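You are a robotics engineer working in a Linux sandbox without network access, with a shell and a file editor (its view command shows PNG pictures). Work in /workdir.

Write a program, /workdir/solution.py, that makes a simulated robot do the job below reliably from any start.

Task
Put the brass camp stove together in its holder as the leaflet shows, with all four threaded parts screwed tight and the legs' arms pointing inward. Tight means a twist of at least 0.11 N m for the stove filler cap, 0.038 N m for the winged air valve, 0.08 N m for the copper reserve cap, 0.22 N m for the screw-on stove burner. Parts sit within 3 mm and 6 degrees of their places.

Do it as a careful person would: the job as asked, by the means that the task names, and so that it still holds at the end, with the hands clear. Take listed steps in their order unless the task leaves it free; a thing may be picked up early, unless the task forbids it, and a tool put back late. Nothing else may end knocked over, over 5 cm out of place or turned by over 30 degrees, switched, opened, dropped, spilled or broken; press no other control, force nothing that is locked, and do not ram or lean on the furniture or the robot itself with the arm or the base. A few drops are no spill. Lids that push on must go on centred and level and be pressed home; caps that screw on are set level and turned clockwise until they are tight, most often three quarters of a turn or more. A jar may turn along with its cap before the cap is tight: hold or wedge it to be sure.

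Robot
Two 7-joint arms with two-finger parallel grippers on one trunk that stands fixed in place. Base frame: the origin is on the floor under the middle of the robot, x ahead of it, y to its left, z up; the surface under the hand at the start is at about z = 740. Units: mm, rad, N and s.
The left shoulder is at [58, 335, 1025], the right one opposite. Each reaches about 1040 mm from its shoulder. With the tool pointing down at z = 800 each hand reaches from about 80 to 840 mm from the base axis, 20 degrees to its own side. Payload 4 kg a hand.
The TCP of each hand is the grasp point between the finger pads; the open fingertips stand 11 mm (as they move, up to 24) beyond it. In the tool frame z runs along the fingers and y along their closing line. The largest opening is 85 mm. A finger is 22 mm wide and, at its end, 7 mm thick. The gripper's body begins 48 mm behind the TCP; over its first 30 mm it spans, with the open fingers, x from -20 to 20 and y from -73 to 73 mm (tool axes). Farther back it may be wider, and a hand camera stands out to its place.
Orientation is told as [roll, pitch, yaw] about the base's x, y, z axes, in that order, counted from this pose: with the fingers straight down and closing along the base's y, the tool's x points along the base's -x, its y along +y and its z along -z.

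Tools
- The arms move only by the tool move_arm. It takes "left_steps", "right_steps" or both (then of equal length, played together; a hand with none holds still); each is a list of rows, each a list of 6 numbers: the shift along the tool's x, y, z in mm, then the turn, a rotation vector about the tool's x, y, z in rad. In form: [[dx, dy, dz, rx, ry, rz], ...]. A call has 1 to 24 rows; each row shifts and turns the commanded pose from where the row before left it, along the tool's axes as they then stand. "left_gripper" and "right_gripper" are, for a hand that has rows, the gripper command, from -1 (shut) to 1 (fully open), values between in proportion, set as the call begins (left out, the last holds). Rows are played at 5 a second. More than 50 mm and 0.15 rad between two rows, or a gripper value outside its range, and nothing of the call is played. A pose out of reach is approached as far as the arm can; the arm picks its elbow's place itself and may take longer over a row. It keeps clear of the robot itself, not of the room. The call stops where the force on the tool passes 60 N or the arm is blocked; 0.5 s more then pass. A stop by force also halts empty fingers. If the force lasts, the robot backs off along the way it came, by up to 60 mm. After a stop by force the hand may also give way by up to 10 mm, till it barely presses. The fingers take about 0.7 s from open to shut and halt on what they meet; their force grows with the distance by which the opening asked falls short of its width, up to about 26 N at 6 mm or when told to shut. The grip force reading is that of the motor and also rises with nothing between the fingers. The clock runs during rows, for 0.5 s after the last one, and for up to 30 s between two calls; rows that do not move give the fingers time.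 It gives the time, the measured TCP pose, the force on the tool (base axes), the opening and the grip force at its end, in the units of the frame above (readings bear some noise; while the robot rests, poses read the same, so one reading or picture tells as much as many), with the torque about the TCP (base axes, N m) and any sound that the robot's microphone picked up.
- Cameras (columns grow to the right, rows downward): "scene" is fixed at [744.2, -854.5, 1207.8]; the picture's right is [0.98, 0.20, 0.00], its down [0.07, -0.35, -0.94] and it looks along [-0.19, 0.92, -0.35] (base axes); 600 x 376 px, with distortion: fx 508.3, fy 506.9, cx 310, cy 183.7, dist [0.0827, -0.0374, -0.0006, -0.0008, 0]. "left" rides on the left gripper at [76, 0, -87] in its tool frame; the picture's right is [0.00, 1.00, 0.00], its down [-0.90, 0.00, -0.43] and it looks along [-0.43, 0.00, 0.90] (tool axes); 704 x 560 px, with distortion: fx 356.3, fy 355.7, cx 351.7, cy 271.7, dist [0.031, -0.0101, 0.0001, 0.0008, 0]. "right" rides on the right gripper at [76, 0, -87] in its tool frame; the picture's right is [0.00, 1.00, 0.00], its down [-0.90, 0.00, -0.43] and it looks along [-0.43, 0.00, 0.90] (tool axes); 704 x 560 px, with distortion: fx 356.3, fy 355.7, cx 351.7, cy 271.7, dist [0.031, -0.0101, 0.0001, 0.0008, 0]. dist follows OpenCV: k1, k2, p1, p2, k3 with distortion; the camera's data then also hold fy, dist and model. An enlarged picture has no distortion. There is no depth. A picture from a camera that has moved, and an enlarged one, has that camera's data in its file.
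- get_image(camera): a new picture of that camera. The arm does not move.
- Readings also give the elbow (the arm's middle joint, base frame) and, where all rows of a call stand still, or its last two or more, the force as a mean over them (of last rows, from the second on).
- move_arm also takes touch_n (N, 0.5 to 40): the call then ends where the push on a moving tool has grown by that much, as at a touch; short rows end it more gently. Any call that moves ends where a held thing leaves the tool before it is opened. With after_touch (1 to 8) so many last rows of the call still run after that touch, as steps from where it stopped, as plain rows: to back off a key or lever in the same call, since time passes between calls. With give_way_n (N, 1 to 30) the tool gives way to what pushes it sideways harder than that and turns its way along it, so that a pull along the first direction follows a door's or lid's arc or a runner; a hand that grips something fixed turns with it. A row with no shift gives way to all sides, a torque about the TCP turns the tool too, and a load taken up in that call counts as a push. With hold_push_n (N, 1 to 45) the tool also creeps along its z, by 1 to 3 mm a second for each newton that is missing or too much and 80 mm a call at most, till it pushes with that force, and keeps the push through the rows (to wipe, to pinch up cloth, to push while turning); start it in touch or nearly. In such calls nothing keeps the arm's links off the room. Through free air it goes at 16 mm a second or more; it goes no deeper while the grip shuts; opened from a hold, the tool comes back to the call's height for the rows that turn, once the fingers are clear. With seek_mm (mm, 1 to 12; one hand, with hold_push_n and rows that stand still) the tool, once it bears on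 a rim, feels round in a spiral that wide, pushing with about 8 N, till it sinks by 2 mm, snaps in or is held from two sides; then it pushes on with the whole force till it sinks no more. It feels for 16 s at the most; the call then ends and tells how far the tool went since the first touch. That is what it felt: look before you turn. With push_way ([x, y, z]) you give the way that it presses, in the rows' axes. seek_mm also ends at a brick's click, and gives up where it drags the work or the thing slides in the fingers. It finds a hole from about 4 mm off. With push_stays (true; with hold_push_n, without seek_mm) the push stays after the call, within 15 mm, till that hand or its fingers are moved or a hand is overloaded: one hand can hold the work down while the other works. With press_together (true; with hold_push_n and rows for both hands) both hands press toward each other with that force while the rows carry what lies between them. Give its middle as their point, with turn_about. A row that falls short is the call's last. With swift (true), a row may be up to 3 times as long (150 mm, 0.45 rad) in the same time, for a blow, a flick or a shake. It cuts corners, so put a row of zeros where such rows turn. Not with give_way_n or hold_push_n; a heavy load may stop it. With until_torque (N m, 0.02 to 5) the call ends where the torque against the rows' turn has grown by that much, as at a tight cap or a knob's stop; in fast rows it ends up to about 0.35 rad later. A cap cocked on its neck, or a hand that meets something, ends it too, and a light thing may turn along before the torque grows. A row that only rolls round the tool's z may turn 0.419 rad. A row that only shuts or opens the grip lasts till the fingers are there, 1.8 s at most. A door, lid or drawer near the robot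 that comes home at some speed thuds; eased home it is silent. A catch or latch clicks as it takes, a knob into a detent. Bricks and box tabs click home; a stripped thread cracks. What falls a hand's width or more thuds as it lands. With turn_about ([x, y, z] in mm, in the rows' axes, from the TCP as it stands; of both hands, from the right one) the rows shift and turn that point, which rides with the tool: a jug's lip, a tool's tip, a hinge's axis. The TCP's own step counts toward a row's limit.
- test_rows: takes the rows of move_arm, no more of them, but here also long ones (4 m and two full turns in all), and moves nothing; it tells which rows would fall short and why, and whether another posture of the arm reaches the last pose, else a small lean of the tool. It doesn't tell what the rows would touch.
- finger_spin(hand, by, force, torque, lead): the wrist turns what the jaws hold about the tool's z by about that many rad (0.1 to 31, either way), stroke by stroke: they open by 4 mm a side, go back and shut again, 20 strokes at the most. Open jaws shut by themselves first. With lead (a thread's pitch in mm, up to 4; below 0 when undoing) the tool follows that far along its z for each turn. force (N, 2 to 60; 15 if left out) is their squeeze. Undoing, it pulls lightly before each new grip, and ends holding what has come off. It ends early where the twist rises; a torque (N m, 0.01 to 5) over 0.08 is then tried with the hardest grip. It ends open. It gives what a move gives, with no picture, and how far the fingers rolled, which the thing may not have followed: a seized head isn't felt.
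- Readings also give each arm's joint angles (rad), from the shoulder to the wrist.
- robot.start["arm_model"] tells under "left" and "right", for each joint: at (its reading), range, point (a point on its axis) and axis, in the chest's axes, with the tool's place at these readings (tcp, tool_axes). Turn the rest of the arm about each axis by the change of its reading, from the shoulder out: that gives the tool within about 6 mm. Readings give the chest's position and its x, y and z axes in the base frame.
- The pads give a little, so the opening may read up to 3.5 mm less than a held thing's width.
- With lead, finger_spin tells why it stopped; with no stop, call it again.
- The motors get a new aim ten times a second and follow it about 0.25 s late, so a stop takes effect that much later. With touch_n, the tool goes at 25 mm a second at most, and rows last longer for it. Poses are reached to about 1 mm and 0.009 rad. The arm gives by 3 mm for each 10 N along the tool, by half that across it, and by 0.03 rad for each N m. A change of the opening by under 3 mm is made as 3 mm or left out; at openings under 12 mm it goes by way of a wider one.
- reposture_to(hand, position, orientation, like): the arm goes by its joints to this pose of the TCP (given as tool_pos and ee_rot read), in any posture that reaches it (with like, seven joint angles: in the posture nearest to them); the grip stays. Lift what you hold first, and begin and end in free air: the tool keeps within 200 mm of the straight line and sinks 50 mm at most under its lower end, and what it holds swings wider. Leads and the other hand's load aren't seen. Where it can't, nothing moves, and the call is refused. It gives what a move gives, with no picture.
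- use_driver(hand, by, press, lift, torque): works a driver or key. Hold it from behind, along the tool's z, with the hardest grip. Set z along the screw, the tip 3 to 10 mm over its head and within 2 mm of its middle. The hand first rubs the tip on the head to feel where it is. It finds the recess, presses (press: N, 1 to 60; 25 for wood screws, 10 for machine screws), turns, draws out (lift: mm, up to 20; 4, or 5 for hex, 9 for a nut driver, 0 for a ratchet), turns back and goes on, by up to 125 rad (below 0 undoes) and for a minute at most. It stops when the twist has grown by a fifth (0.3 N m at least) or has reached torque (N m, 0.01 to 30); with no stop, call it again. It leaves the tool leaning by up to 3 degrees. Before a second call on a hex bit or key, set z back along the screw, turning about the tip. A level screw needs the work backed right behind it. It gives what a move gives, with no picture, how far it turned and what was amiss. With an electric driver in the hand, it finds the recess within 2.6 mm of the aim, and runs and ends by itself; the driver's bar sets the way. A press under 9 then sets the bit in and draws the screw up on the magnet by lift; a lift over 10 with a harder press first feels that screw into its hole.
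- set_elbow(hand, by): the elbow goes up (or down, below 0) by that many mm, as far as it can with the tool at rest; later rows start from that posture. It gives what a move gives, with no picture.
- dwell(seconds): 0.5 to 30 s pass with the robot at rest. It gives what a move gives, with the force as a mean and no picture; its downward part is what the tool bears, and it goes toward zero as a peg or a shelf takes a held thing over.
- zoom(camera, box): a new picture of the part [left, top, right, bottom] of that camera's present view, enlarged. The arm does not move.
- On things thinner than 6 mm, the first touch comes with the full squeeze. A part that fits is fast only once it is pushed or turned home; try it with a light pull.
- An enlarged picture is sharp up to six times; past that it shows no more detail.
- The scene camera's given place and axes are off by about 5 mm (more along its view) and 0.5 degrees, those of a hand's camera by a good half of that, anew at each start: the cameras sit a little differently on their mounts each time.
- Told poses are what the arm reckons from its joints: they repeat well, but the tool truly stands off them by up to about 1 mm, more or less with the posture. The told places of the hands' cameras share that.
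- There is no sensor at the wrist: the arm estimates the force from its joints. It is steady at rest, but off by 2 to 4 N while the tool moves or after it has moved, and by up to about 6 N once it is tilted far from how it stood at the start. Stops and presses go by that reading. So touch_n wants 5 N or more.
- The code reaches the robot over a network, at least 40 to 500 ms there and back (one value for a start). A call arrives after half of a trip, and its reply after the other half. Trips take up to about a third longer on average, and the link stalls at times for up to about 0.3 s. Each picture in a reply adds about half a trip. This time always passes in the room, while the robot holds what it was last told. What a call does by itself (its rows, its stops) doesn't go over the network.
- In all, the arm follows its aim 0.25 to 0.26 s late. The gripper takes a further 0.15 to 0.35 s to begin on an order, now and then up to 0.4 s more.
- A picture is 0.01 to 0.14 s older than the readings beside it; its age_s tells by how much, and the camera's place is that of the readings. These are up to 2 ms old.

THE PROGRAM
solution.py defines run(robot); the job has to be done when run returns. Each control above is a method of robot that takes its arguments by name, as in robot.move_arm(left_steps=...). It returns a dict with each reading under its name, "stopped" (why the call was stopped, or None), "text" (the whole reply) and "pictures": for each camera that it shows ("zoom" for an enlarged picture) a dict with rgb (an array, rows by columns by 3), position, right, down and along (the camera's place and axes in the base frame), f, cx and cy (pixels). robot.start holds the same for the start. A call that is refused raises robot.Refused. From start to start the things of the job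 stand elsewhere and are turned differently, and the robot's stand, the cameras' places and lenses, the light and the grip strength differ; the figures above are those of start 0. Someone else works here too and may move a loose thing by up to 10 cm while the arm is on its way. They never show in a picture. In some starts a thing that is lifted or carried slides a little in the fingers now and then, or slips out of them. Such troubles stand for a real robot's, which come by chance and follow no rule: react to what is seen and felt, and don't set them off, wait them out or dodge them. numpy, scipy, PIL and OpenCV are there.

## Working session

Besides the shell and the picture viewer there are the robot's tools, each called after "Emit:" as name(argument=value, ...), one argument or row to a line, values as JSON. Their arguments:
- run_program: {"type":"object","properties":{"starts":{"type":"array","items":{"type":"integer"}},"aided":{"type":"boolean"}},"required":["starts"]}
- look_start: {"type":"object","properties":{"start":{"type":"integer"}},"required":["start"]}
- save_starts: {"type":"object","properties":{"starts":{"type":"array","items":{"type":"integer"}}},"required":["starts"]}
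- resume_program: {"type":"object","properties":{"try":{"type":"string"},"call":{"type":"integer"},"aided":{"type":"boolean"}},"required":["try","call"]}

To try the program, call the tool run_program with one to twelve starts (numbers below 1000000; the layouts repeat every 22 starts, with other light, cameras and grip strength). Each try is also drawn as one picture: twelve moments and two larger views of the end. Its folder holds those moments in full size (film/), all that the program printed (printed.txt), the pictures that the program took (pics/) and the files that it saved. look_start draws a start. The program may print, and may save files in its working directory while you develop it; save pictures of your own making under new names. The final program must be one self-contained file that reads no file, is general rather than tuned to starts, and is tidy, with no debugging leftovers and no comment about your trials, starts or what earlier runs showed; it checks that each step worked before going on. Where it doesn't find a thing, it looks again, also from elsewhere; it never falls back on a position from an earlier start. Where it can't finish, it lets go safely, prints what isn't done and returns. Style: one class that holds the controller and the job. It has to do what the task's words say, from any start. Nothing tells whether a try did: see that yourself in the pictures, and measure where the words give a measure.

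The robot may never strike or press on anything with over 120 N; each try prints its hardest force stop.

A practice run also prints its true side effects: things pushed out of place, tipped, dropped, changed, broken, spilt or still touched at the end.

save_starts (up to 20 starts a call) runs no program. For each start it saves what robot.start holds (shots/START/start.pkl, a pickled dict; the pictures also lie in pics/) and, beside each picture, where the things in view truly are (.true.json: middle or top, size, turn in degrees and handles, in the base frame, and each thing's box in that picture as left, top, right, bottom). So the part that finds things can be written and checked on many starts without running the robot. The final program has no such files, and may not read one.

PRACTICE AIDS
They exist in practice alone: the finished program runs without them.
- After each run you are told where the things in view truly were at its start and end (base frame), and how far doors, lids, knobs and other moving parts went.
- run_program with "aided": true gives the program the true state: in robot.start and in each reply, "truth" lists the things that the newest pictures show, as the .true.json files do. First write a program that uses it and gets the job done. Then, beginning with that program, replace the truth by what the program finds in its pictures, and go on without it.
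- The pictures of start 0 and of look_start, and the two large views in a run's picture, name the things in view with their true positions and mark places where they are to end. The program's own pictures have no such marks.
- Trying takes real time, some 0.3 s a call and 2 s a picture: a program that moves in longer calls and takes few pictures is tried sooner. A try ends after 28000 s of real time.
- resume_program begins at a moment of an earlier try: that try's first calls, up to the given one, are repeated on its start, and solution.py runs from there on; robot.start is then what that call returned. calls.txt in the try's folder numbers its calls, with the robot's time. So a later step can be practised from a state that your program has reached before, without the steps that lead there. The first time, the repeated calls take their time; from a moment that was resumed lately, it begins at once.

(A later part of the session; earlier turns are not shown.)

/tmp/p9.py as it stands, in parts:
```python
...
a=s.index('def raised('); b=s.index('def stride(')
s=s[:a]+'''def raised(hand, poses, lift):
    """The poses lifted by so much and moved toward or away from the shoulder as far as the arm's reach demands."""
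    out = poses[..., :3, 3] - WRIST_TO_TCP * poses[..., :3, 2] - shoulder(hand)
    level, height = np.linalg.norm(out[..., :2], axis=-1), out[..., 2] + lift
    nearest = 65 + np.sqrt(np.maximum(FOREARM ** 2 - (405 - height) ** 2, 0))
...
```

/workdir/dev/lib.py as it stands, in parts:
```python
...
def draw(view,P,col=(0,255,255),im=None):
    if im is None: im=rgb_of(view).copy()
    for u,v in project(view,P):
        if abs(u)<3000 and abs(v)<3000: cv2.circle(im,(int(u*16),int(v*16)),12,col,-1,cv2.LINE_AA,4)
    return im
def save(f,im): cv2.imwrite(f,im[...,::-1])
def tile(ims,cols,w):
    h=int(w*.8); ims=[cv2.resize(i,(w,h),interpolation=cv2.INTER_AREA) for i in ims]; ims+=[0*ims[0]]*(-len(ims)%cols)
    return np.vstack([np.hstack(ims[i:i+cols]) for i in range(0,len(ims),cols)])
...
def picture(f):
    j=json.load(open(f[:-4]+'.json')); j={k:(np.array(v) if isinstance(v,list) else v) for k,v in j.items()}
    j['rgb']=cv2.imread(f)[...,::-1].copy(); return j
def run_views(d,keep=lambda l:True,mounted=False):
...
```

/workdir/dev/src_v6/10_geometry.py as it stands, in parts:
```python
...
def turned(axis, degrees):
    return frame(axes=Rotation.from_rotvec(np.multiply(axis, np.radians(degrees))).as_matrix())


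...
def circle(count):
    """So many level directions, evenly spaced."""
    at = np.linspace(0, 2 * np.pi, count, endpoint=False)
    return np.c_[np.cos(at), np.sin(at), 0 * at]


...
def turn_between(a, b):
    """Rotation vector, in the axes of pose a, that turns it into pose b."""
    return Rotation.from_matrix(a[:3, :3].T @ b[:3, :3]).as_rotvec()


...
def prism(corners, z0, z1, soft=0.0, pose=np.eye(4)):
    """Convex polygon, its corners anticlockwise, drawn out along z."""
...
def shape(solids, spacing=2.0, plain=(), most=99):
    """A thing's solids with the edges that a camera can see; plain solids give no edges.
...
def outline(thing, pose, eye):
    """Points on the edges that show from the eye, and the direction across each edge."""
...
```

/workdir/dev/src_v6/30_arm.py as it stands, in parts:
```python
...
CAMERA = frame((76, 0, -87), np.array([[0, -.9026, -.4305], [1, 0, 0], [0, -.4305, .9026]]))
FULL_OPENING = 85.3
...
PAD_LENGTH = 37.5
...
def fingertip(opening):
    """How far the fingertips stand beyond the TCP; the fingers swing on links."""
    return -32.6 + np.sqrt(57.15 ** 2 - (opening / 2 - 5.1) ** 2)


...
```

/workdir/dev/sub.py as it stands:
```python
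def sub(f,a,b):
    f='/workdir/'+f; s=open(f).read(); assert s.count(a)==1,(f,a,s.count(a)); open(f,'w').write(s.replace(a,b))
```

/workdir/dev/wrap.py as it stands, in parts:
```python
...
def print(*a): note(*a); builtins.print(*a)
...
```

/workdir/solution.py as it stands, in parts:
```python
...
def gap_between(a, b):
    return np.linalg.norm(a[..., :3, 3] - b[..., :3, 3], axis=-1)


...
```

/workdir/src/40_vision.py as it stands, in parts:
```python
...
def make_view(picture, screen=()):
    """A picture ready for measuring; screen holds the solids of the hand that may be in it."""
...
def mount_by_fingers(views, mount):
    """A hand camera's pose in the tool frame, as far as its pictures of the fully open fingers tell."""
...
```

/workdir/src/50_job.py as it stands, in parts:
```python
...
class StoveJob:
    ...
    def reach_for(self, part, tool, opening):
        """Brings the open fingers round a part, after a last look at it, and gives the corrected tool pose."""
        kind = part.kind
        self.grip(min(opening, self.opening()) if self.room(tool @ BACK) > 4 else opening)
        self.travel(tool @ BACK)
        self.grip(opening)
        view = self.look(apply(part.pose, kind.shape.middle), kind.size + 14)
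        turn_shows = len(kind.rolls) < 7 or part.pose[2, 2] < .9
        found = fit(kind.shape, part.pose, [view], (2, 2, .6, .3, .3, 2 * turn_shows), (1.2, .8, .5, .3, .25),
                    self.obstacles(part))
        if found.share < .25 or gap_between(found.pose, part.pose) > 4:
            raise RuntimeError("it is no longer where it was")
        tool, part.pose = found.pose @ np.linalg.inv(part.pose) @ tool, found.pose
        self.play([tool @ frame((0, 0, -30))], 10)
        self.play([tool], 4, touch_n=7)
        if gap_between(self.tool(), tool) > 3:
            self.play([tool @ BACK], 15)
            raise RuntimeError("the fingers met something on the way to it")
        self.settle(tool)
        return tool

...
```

```bash
cd /workdir && export OMP_NUM_THREADS=1 OPENBLAS_NUM_THREADS=1; sed -n 1,60p src/30_arm.py; cat > /tmp/c11.py <<'E'
exec(open('/workdir/dev/lib.py').read())
run=sys.argv[1]; hand=sys.argv[2]; d='/workdir/runs/'+run
V=run_views(d,lambda l:l['call']<=62 and l['camera']==hand and l['tag'] in('over','cal'),True)
lens=make_view(picture(f'{d}/pics/000_{hand}.png'))
m0=V[0].log['mount']
print([ (v.log['call'],v.tag,v.log['opening']) for v in V])
print('told mount',(np.linalg.inv(CAMERA)@m0)[:3,3],np.degrees(turn_between(CAMERA,m0)))
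bf=mount_by_fingers([lens,*V],m0)
print('by fingers',(np.linalg.inv(CAMERA)@bf)[:3,3],np.degrees(turn_between(CAMERA,bf)))
for v in [lens,*V]:
    b=mount_by_fingers([v],m0); print('  ',(np.linalg.inv(CAMERA)@b)[:3,3],np.degrees(turn_between(CAMERA,b)))
half, tip = FULL_OPENING / 2, fingertip(FULL_OPENING)
side = [(11, tip - PAD_LENGTH), *((8 + 3 * x, tip - 3 + 3 * z) for x, z, _ in circle(12)[:4])]
side += [(-x, z) for x, z in reversed(side)]
fingers = shape([prism(side, at, at + 7, pose=turned(X, 90)) for at in (half, -half - 7)], 1)
ims=[]
for v in [lens,*V]:
    w=Record(**{**vars(v),'pose':bf,'screen':()})
    P,_=outline(fingers,np.eye(4),bf[:3,3]); im=draw(w,P); ims.append(im)
save('/tmp/a.png',tile(ims,4,480))
E
python3 /tmp/c11.py 038_start11 right
```

```text
# ---------------------------------------------------------------- the arms and hands

SIDES = {"left": 1, "right": -1}
CAMERAS = (*SIDES, "scene")
UPPER_ARM, FOREARM, WRIST_TO_TCP = 420.8, 314.3, 309.5
POINTING_DOWN = frame(axes=np.diag([-1.0, 1, -1]))
CAMERA = frame((76, 0, -87), np.array([[0, -.9026, -.4305], [1, 0, 0], [0, -.4305, .9026]]))
FULL_OPENING = 85.3
ELBOW_SWING = .3
PAD_LENGTH = 37.5


def shoulder(hand):
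    return np.array([60, 330 * SIDES[hand], 1024.7])


def attitude(yaw, pitch=0.0, at=(0, 0, 0)):
    return frame(at) @ turned(Z, yaw) @ turned(Y, pitch) @ POINTING_DOWN


def fingertip(opening):
    """How far the fingertips stand beyond the TCP; the fingers swing on links."""
    return -32.6 + np.sqrt(57.15 ** 2 - (opening / 2 - 5.1) ** 2)


def zyz(axes):
    return (np.arctan2(axes[..., 1, 2], axes[..., 0, 2]), np.arccos(np.clip(axes[..., 2, 2], -1, 1)),
            np.arctan2(axes[..., 2, 1], -axes[..., 2, 0]))


def posture(hand, poses, swing=ELBOW_SWING):
    """The arm for a stack of tool poses, with its elbow up and swung outward."""
    side, root = SIDES[hand], shoulder(hand)
    wrist = poses[:, :3, 3] - WRIST_TO_TCP * poses[:, :3, 2]
    span = np.linalg.norm(wrist - root, axis=1, keepdims=True)
    out = unit(wrist - root)
    up = unit(Z - out * out[:, 2:])
    up = up * np.cos(swing) + np.cross(up, out) * side * np.sin(swing)
    bend = np.clip((UPPER_ARM ** 2 + span ** 2 - FOREARM ** 2) / (2 * UPPER_ARM * span), -1, 1)
    upper = bend * out + np.sqrt(1 - bend ** 2) * up
    elbow = root + UPPER_ARM * upper
    lower, hinge = unit(wrist - elbow), np.cross(up, out)
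    forearm = np.stack([np.cross(hinge, lower), hinge, lower], -1)
    a1, a2, a3 = zyz(np.stack([np.cross(hinge, upper), hinge, upper], -1))
    a4 = np.arccos(np.clip((upper * lower).sum(1), -1, 1))
    a5, a6, a7 = zyz(forearm.transpose(0, 2, 1) @ poses[:, :3, :3] * [-1, -1, 1])
    span = span[:, 0]
    forward = (upper * unit(out * [1, 1, 0])).sum(1)
    slack = np.min([(731 - span) / 100, (span - 270) / 100, 2.9 - abs(a5), a6 - .2, 1.97 - a6, 2.92 - abs(a7),
                    4 * (forward - .12), (wrist[:, 0] - 150) / 100, (wrist[:, 1] * side + 220) / 100], axis=0)
    return Record(joints=np.c_[-side * a1, a2, side * a3, a4, side * a5, a6, side * a7], slack=slack, wrist=wrist,
                  span_room=(731 - span) / 100, elbow=elbow, forearm=forearm, wrist_angles=np.c_[a5, a6, a7])


def sweep(hand, start, goal, by_joints):
    """Tool poses from start to goal; by_joints, the wrist turns the way its joints' ranges allow."""
    ends = posture(hand, np.array([start, goal]))
    turn = np.linalg.norm(np.diff(ends.wrist_angles, axis=0)) if by_joints else turn_size(start, goal)
[(20, 'over', 85.1), (23, 'over', 85.1), (24, 'over', 85.1), (27, 'over', 85.1), (28, 'over', 85.1), (31, 'over', 85.1), (32, 'over', 85.1), (35, 'cal', 85.1), (38, 'cal', 85.1), (41, 'cal', 85.1), (44, 'cal', 85.1)]
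told mount [-0.65  0.16  0.33] [-0.01 -0.01 -0.13]
by fingers [-2.49 -1.27  5.  ] [ 0.22 -0.06 -0.31]
   [-2.93 -1.62  5.1 ] [-0.07  0.09 -0.47]
   [-2.41 -1.43  5.05] [ 0.13 -0.1  -0.31]
   [12.52 12.19 18.12] [-0.01 -0.01 -0.11]
   [ 8.47 12.3  20.28] [ 0.01 -0.01 -0.14]
   [10.3   9.3  17.43] [-0.02 -0.02 -0.08]
   [14.16 12.96 17.87] [-0.01 -0.01 -0.09]
   [14.5  13.09 21.7 ] [-0.01  0.02 -0.13]
   [ 6.84 11.58 17.96] [-0.03 -0.03 -0.21]
   [-2.41 -1.66  5.37] [ 0.07 -0.08 -0.28]
   [-2.42 -1.75  5.43] [ 0.02 -0.06 -0.25]
   [-2.52 -1.68  5.39] [ 0.05 -0.02 -0.26]
   [-2.54 -1.79  5.54] [ 0.03 -0.03 -0.23]
```

View /tmp/a.png

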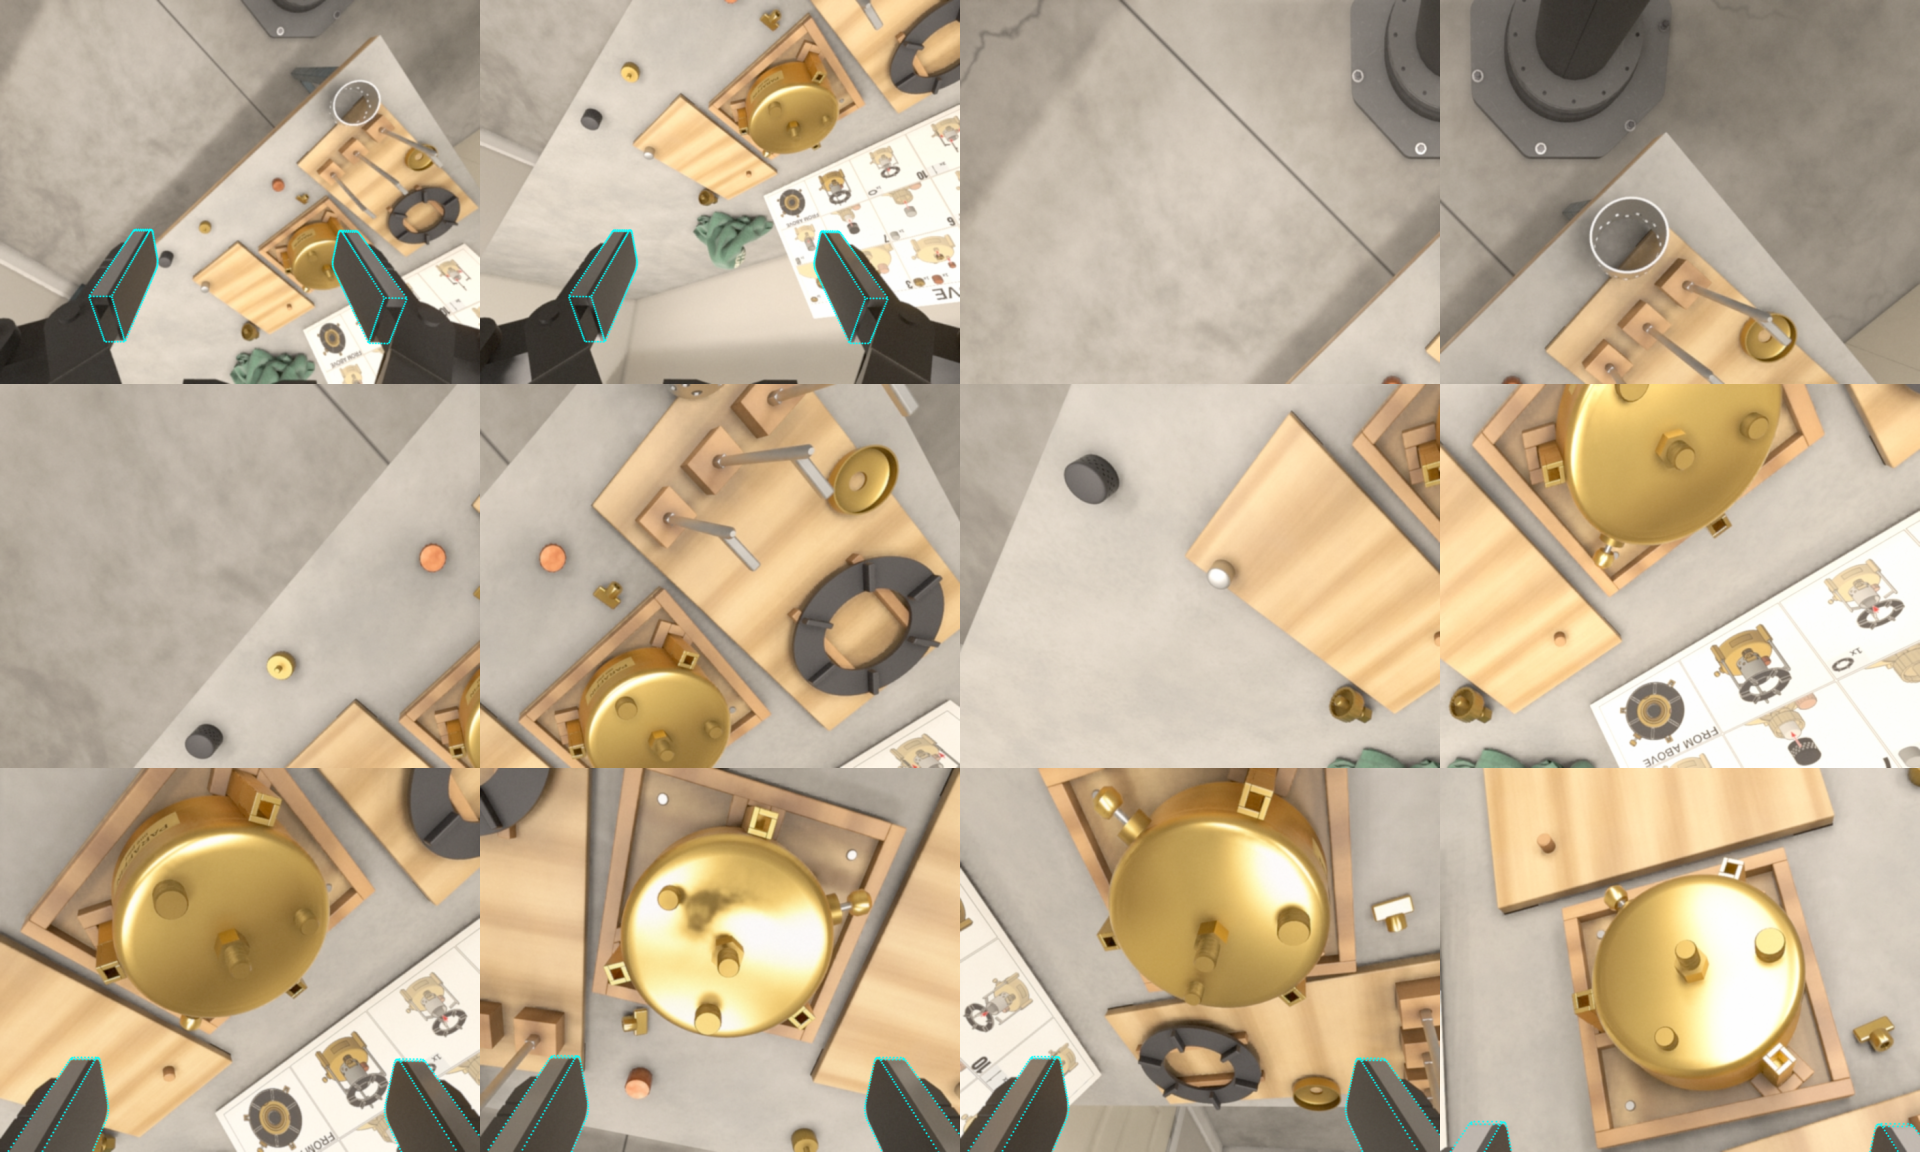

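```bash
cd /workdir && grep -n -A14 "^def grounded" src/*.py; for s in 7 4 9 1 2 13 14 16 17 18 19; do echo "== $s"; grep -A9 "STRAIGHTEN" runs/038_start$s/log.txt | grep -E "STRAIGHTEN FAILED|found|WEAK|touch|RECOVER|UNWIND" | cut -c1-170; done; grep -h "reach: part" runs/038_start*/log.txt | sed 's/.*moved \[//; s/\].*//' | python3 -c "
import sys,numpy as np
a=np.array([[float(x) for x in l.split()] for l in sys.stdin]); n=np.linalg.norm(a,axis=1); print(len(n),np.percentile(n,[50,90,99,100]))"
```

```text
src/35_grasp.py:213:def grounded(kind, pose, solids):
src/35_grasp.py-214-    """The pose of a part, set exactly on the top that it seems to rest on."""
src/35_grasp.py-215-    above = heights(kind, pose, solids)
src/35_grasp.py-216-    above = above[above > -4].min(initial=9)
src/35_grasp.py-217-    return shifted(pose, -Z * above * (abs(above) < 2.5))
== 7
 842  1616    touch=5 [738.8  87.  921.6] F [ 0.1 -0.9  1.3] Mz 0.25 gap 6.0 
 854  1636  found l [758.9 104.9 783.3] tilt 1.1 misfit [ 1.9 -0.   1.1  0.5] [3, 0.51, 0.54, 0.84]
 860  1644  found l [492.6  80.6 752.3] tilt 2.7 moved 1 [2, 0.65, 0.72, 0.87]
 902  1722    touch=5 [657.5  70.7 923.5] F [ 2.2 -1.9  1.5] Mz 0.17 gap 6.0 
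 911  1732  found l [640.   74.2 782.9] tilt 0.8 misfit [ 1.9 -0.4  0.8  0.9] [2, 0.48, 0.52, 0.77]
 917  1746  found l [529.9  45.4 753.2] tilt 2.8 moved 2 [2, 0.58, 0.62, 0.92]
 963  1841    touch=5 [718.4  13.7 922. ] F [-0.2 -0.8  2.8] Mz -0.08 gap 6.0 
 973  1856  found r [724.5 -12.8 781.6] tilt 1.5 misfit [ 1.8 -1.7  1.5  0.6] [2, 0.52, 0.56, 0.92]
 980  1871  found l [631.3 232.6 762. ] tilt 0.1 moved 2 [2, 0.64, 0.7, 0.87]
== 4
 804  1397    touch=5 [706.3  56.4 921.8] F [2.6 3.2 2. ] Mz 0.3 gap 6.0 
 813  1405  found l [722.1  72.3 783. ] tilt 1.5 misfit [ 1.3 -0.3  1.5  0.1] [2, 0.56, 0.6, 0.86]
 819  1412  found l [438.6  69.1 753.9] tilt 2.2 moved 2 [2, 0.57, 0.62, 0.9]
 859  1469    touch=5 [621.9  35.4 922.1] F [ 1.9 -0.1 -0.4] Mz 0.14 gap 6.0 
 868  1478  found l [603.2  40.  783.6] tilt 1.3 misfit [1.6 0.3 1.3 0.8] [2, 0.49, 0.53, 0.81]
 874  1492  found l [471.7  30.7 754.6] tilt 2.6 moved 3 [2, 0.58, 0.62, 0.93]
 915  1546    touch=5 [685.  -28.8 923.1] F [ 0.1  2.2 -0.2] Mz 0.13 gap 6.0 
 924  1556  found r [690.8 -52.  783.6] tilt 3.1 misfit [1.1 0.3 3.1 0.4] [2, 0.52, 0.58, 0.81]
 931  1568  found l [588.7 207.4 762.9] tilt 0.3 moved 1 [2, 0.49, 0.53, 0.88]
== 9
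 829  1517    touch=5 [709.  127.8 924.2] F [0.2 0.3 4.8] Mz 0.04 gap 5.9 
 838  1527  found l [722.8 141.2 783.3] tilt 1.2 misfit [0.9 0.  1.2 1.6] [2, 0.58, 0.64, 0.91]
 844  1535  found l [449.5 141.5 752.6] tilt 2.7 moved 1 [2, 0.57, 0.61, 0.88]
 884  1592    touch=5 [621.3 104.9 922.6] F [0.2 0.3 3. ] Mz -0.08 gap 5.9 
 893  1601  found l [602.  110.5 782.8] tilt 1.4 misfit [ 0.7 -0.5  1.4  0.3] [2, 0.64, 0.69, 0.82]
 899  1609  found l [485.9 107.9 752.1] tilt 3.1 moved 1 [2, 0.68, 0.73, 0.93]
 938  1665    touch=5 [683.2  45.1 922.7] F [-1.2 -1.4  1.1] Mz 0.0 gap 5.9 
 947  1676  found l [688.7  22.  783.1] tilt 1.2 misfit [ 1.2 -0.2  1.2  0.2] [2, 0.6, 0.65, 0.79]
 953  1685  found l [589.  292.7 762. ] tilt 0.5 moved 0 [2, 0.57, 0.62, 0.79]
== 1
 908  1752    touch=5 [603.2  93.4 922.9] F [-2.3 -1.4  1.9] Mz 0.04 gap 6.0 
 917  1761  found l [616.9 106.5 783.4] tilt 1.3 misfit [1.4 0.1 1.3 1.4] [2, 0.64, 0.69, 0.87]
 923  1770  found l [340.6 105.2 751.2] tilt 2.9 moved 2 [2, 0.61, 0.67, 0.89]
 961  1826    touch=5 [516.   70.4 922.6] F [-0.5 -0.6 -0.6] Mz 0.01 gap 6.0 
 970  1836  found l [499.   75.4 783.2] tilt 0.6 misfit [ 1.8 -0.1  0.6  1. ] [2, 0.57, 0.61, 0.78]
 976  1844  found l [376.6  69.5 752.5] tilt 2.5 moved 1 [2, 0.64, 0.69, 0.92]
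1019  1923    touch=5 [579.3   6.5 923. ] F [-0.5  0.3  2.2] Mz 0.09 gap 6.0 
1028  1932  found l [584.7 -14.2 782.8] tilt 1.8 misfit [ 0.7 -0.5  1.8  0.8] [2, 0.66, 0.71, 0.92]
1034  1942  found l [493.9 245.  762.3] tilt 0.5 moved 1 [2, 0.59, 0.64, 0.89]
== 2
 776  1264    touch=5 [638.5 -13.3 922.5] F [-0.4 -0.2  3.7] Mz 0.04 gap 6.1 
 785  1273  found r [652.1   0.3 783.3] tilt 0.8 misfit [ 0.8 -0.   0.8  0.2] [2, 0.67, 0.72, 0.81]
 791  1279  found r [358.1 -39.2 752.1] tilt 2.5 moved 1 [2, 0.7, 0.75, 0.86]
 831  1327    touch=5 [551.8 -35.7 922.5] F [-0.5 -1.4  0.7] Mz 0.0 gap 6.1 
 840  1335  found r [532.5 -30.1 783.3] tilt 1.4 misfit [1.2 0.  1.4 0.1] [2, 0.6, 0.64, 0.75]
 846  1342  found r [394.4 -73.2 751.7] tilt 2.7 moved 1 [2, 0.68, 0.73, 0.87]
 886  1391    touch=5 [614.1 -99.9 922.7] F [0.6 0.2 3.5] Mz -0.06 gap 6.1 
 895  1399  found r [ 619.7 -121.5  781.3] tilt 1.9 misfit [ 0.4 -2.   1.9  0.1] [2, 0.55, 0.59, 0.75]
 901  1406  found r [497.4 112.  762.2] tilt 0.2 moved 0 [2, 0.69, 0.75, 0.89]
== 13
 799  1309    touch=5 [601.8  91.  922.7] F [ 3.8 -1.1  4.6] Mz -0.07 gap 6.0 
 808  1317  found l [616.  105.6 782.5] tilt 1.2 misfit [ 1.1 -0.8  1.2  0.1] [2, 0.66, 0.71, 0.87]
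 814  1325  found l [320.3  62.8 752.9] tilt 2.5 moved 1 [2, 0.68, 0.75, 0.89]
 851  1372    touch=5 [515.   69.8 922.5] F [2.6 0.5 1. ] Mz -0.2 gap 6.0 
 860  1380  found l [496.   75.  782.9] tilt 1.0 misfit [ 0.7 -0.4  1.   0.1] [2, 0.63, 0.68, 0.79]
 866  1387  found l [356.5  29.  752.8] tilt 2.7 moved 1 [2, 0.67, 0.72, 0.92]
 909  1442    touch=5 [578.7   5.3 923.5] F [1.6 0.6 2.3] Mz -0.24 gap 6.0 r2 the force on the tool ch
 918  1450  found l [583.1 -13.1 782.5] tilt 1.0 misfit [ 1.  -0.8  1.   0.3] [2, 0.68, 0.73, 0.91]
 924  1458  found l [456.9 215.1 762. ] tilt 0.3 moved 1 [2, 0.64, 0.69, 0.9]
== 14
 906  1661    touch=5 [638.1 -12.8 923.2] F [1.3 1.3 1.6] Mz 0.01 gap 6.0 
 915  1671  found r [652.1  -0.1 783. ] tilt 1.1 misfit [ 1.1 -0.3  1.1  0.2] [2, 0.68, 0.73, 0.85]
 921  1680  found r [375.1   9.1 751.8] tilt 2.6 moved 1 [2, 0.64, 0.68, 0.87]
 959  1737    touch=5 [550.4 -34.9 923. ] F [0.  0.  1.3] Mz 0.04 gap 6.0 
 968  1748  found r [532.2 -30.3 783.4] tilt 1.1 misfit [0.8 0.1 1.1 0. ] [2, 0.68, 0.74, 0.77]
 974  1756  found r [409.  -27.8 752.4] tilt 2.7 moved 1 [2, 0.68, 0.73, 0.9]
1014  1816    touch=5 [ 614.3 -100.3  923. ] F [0.1 1.4 2.6] Mz 0.03 gap 6.0 
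1023  1826  found r [ 618.7 -119.2  783. ] tilt 1.1 misfit [ 0.7 -0.3  1.1  0.4] [2, 0.64, 0.69, 0.75]
1029  1836  found r [526.4 147.9 762.2] tilt 0.0 moved 1 [2, 0.67, 0.73, 0.9]
== 16
 792  1454    touch=5 [602.7  92.8 922.7] F [ 0.3 -1.2  4.2] Mz -0.01 gap 5.9 
 801  1464  found l [616.6 106.4 782.9] tilt 1.2 misfit [ 1.2 -0.4  1.2  0.4] [2, 0.65, 0.7, 0.88]
 807  1472  found l [325.  101.7 752.8] tilt 2.6 moved 1 [2, 0.68, 0.75, 0.89]
 847  1530    touch=5 [515.3  70.8 923. ] F [0.3 0.5 4.4] Mz -0.03 gap 5.9 
 856  1540  found l [496.8  75.7 783.3] tilt 1.3 misfit [1.1 0.  1.3 0.3] [2, 0.62, 0.67, 0.81]
 862  1549  found l [359.1  65.7 752.7] tilt 2.6 moved 1 [2, 0.7, 0.75, 0.91]
 902  1606    touch=5 [579.3   5.5 922.7] F [-1.6  0.7  2.6] Mz -0.19 gap 5.9 
 911  1616  found l [583.3 -12.8 783.6] tilt 1.2 misfit [1.  0.3 1.2 0.1] [2, 0.65, 0.7, 0.82]
 917  1625  found l [473.7 243.1 762.3] tilt 0.2 moved 1 [2, 0.67, 0.73, 0.91]
== 17
 780  1219    touch=5 [592.2 -10.7 924. ] F [-2.8  3.4  1.7] Mz -0.01 gap 6.1 r2 the force on the tool ch
 789  1228  found l [611.2 -11.  783.3] tilt 1.0 misfit [ 1.1 -0.   1.   0.2] [2, 0.64, 0.69, 0.85]
 795  1234  found l [407.1 184.7 752.7] tilt 2.6 moved 1 [2, 0.7, 0.76, 0.9]
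 834  1280    touch=5 [514.7  35.2 922.5] F [ 0.4  3.  -0.7] Mz -0.09 gap 6.1 
 843  1289  found l [505.5  52.4 783.5] tilt 0.5 misfit [0.2 0.2 0.5 0.1] [2, 0.63, 0.68, 0.94]
 849  1295  found l [403.6 134.4 752.8] tilt 2.7 moved 1 [2, 0.56, 0.6, 0.91]
 887  1343    touch=5 [513.6 -54.8 922.5] F [-1.3  1.8  2.3] Mz -0.01 gap 6.1 
 896  1351  found l [503.5 -71.2 783.4] tilt 1.1 misfit [1.1 0.1 1.1 0.6] [2, 0.66, 0.72, 0.92]
 902  1358  found l [612.1 170.8 762.1] tilt 0.1 moved 0 [2, 0.66, 0.72, 0.89]
== 18
 871  1388    touch=5 [603.8 162.8 923.3] F [-1.3  0.9  3. ] Mz 0.02 gap 6.0 
 880  1397  found l [617.2 176.2 783.6] tilt 0.8 misfit [1.  0.3 0.8 0. ] [2, 0.63, 0.68, 0.91]
 886  1404  found l [335.9 178.7 752.8] tilt 2.5 moved 1 [2, 0.69, 0.74, 0.89]
 925  1453    touch=5 [515.8 140.4 923. ] F [-1.1  0.1  2.2] Mz -0.1 gap 6.0 
 934  1461  found l [497.8 146.1 783.4] tilt 1.0 misfit [1.1 0.1 1.  0.4] [2, 0.63, 0.68, 0.81]
 940  1468  found l [368.2 140.8 752.7] tilt 2.6 moved 1 [2, 0.69, 0.75, 0.92]
 980  1516    touch=5 [579.4  76.3 923.1] F [ 0.2 -1.   1.7] Mz -0.04 gap 6.0 
 989  1524  found l [583.9  57.8 783.6] tilt 1.1 misfit [1.2 0.3 1.1 0.2] [2, 0.65, 0.7, 0.86]
 995  1531  found l [491.1 312.7 762.1] tilt 0.1 moved 0 [2, 0.66, 0.72, 0.91]
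== 19
 810  1551    touch=5 [602.8  94.  922.7] F [ 1.1  0.2 -0.2] Mz 0.18 gap 6.0 
 819  1561  found l [616.5 106.8 783. ] tilt 1.2 misfit [ 1.  -0.3  1.2  0.7] [2, 0.64, 0.69, 0.86]
 825  1571  found l [355.4 103.5 753. ] tilt 2.7 moved 1 [2, 0.68, 0.75, 0.9]
 865  1632    touch=5 [515.1  71.2 922.9] F [-0.5  3.   1.2] Mz 0.07 gap 6.0 
 874  1642  found l [496.8  76.1 783.4] tilt 1.2 misfit [1.1 0.1 1.2 0.4] [2, 0.64, 0.69, 0.81]
 880  1651  found l [391.6  69.2 752.9] tilt 2.8 moved 1 [2, 0.66, 0.71, 0.93]
 919  1712    touch=5 [578.2   5.9 922.5] F [0.  1.8 2. ] Mz 0.22 gap 6.0 
 928  1722  found l [583.4 -11.8 783. ] tilt 1.6 misfit [ 1.6 -0.3  1.6  0.4] [2, 0.67, 0.72, 0.9]
 934  1731  found l [495.4 253.2 761.9] tilt 0.3 moved 1 [2, 0.69, 0.75, 0.92]
222 [0.4472136  0.89944272 1.63260971 2.34520788]
```

```bash
cd /workdir && python3 - <<'E'
exec(open('dev/sub.py').read())
sub('src/50_job.py', "if found.share < .25 or gap_between(found.pose, part.pose) > 4:", "if found.share < .25 or gap_between(found.pose, part.pose) > (9 if part.failures else 4):")
E
./build.sh && awk 'length>120' solution.py | wc -l && grep -n -i -E "open\(|pickle|truth|debug|start [0-9]|trial|TODO" solution.py; python3 -m pyflakes solution.py 2>/dev/null; tail -5 solution.py; cp solution.py dev/solution_039.py; wc -l solution.py
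```

```text
0
1110:def in_the_open(kind, pose, solids):
1124:        each.score *= np.interp(in_the_open(kind, each.pose, others), (.6, .78), (.5, 1))
1311:            best.promise = best.score * lure ** .5 * in_the_open(kind, best.pose, plugged(others))
        print("Not done: " + ", ".join(missing) + "." if missing else "The stove is put together.")


def run(robot):
    StoveJob(robot).run()
1986 solution.py
```

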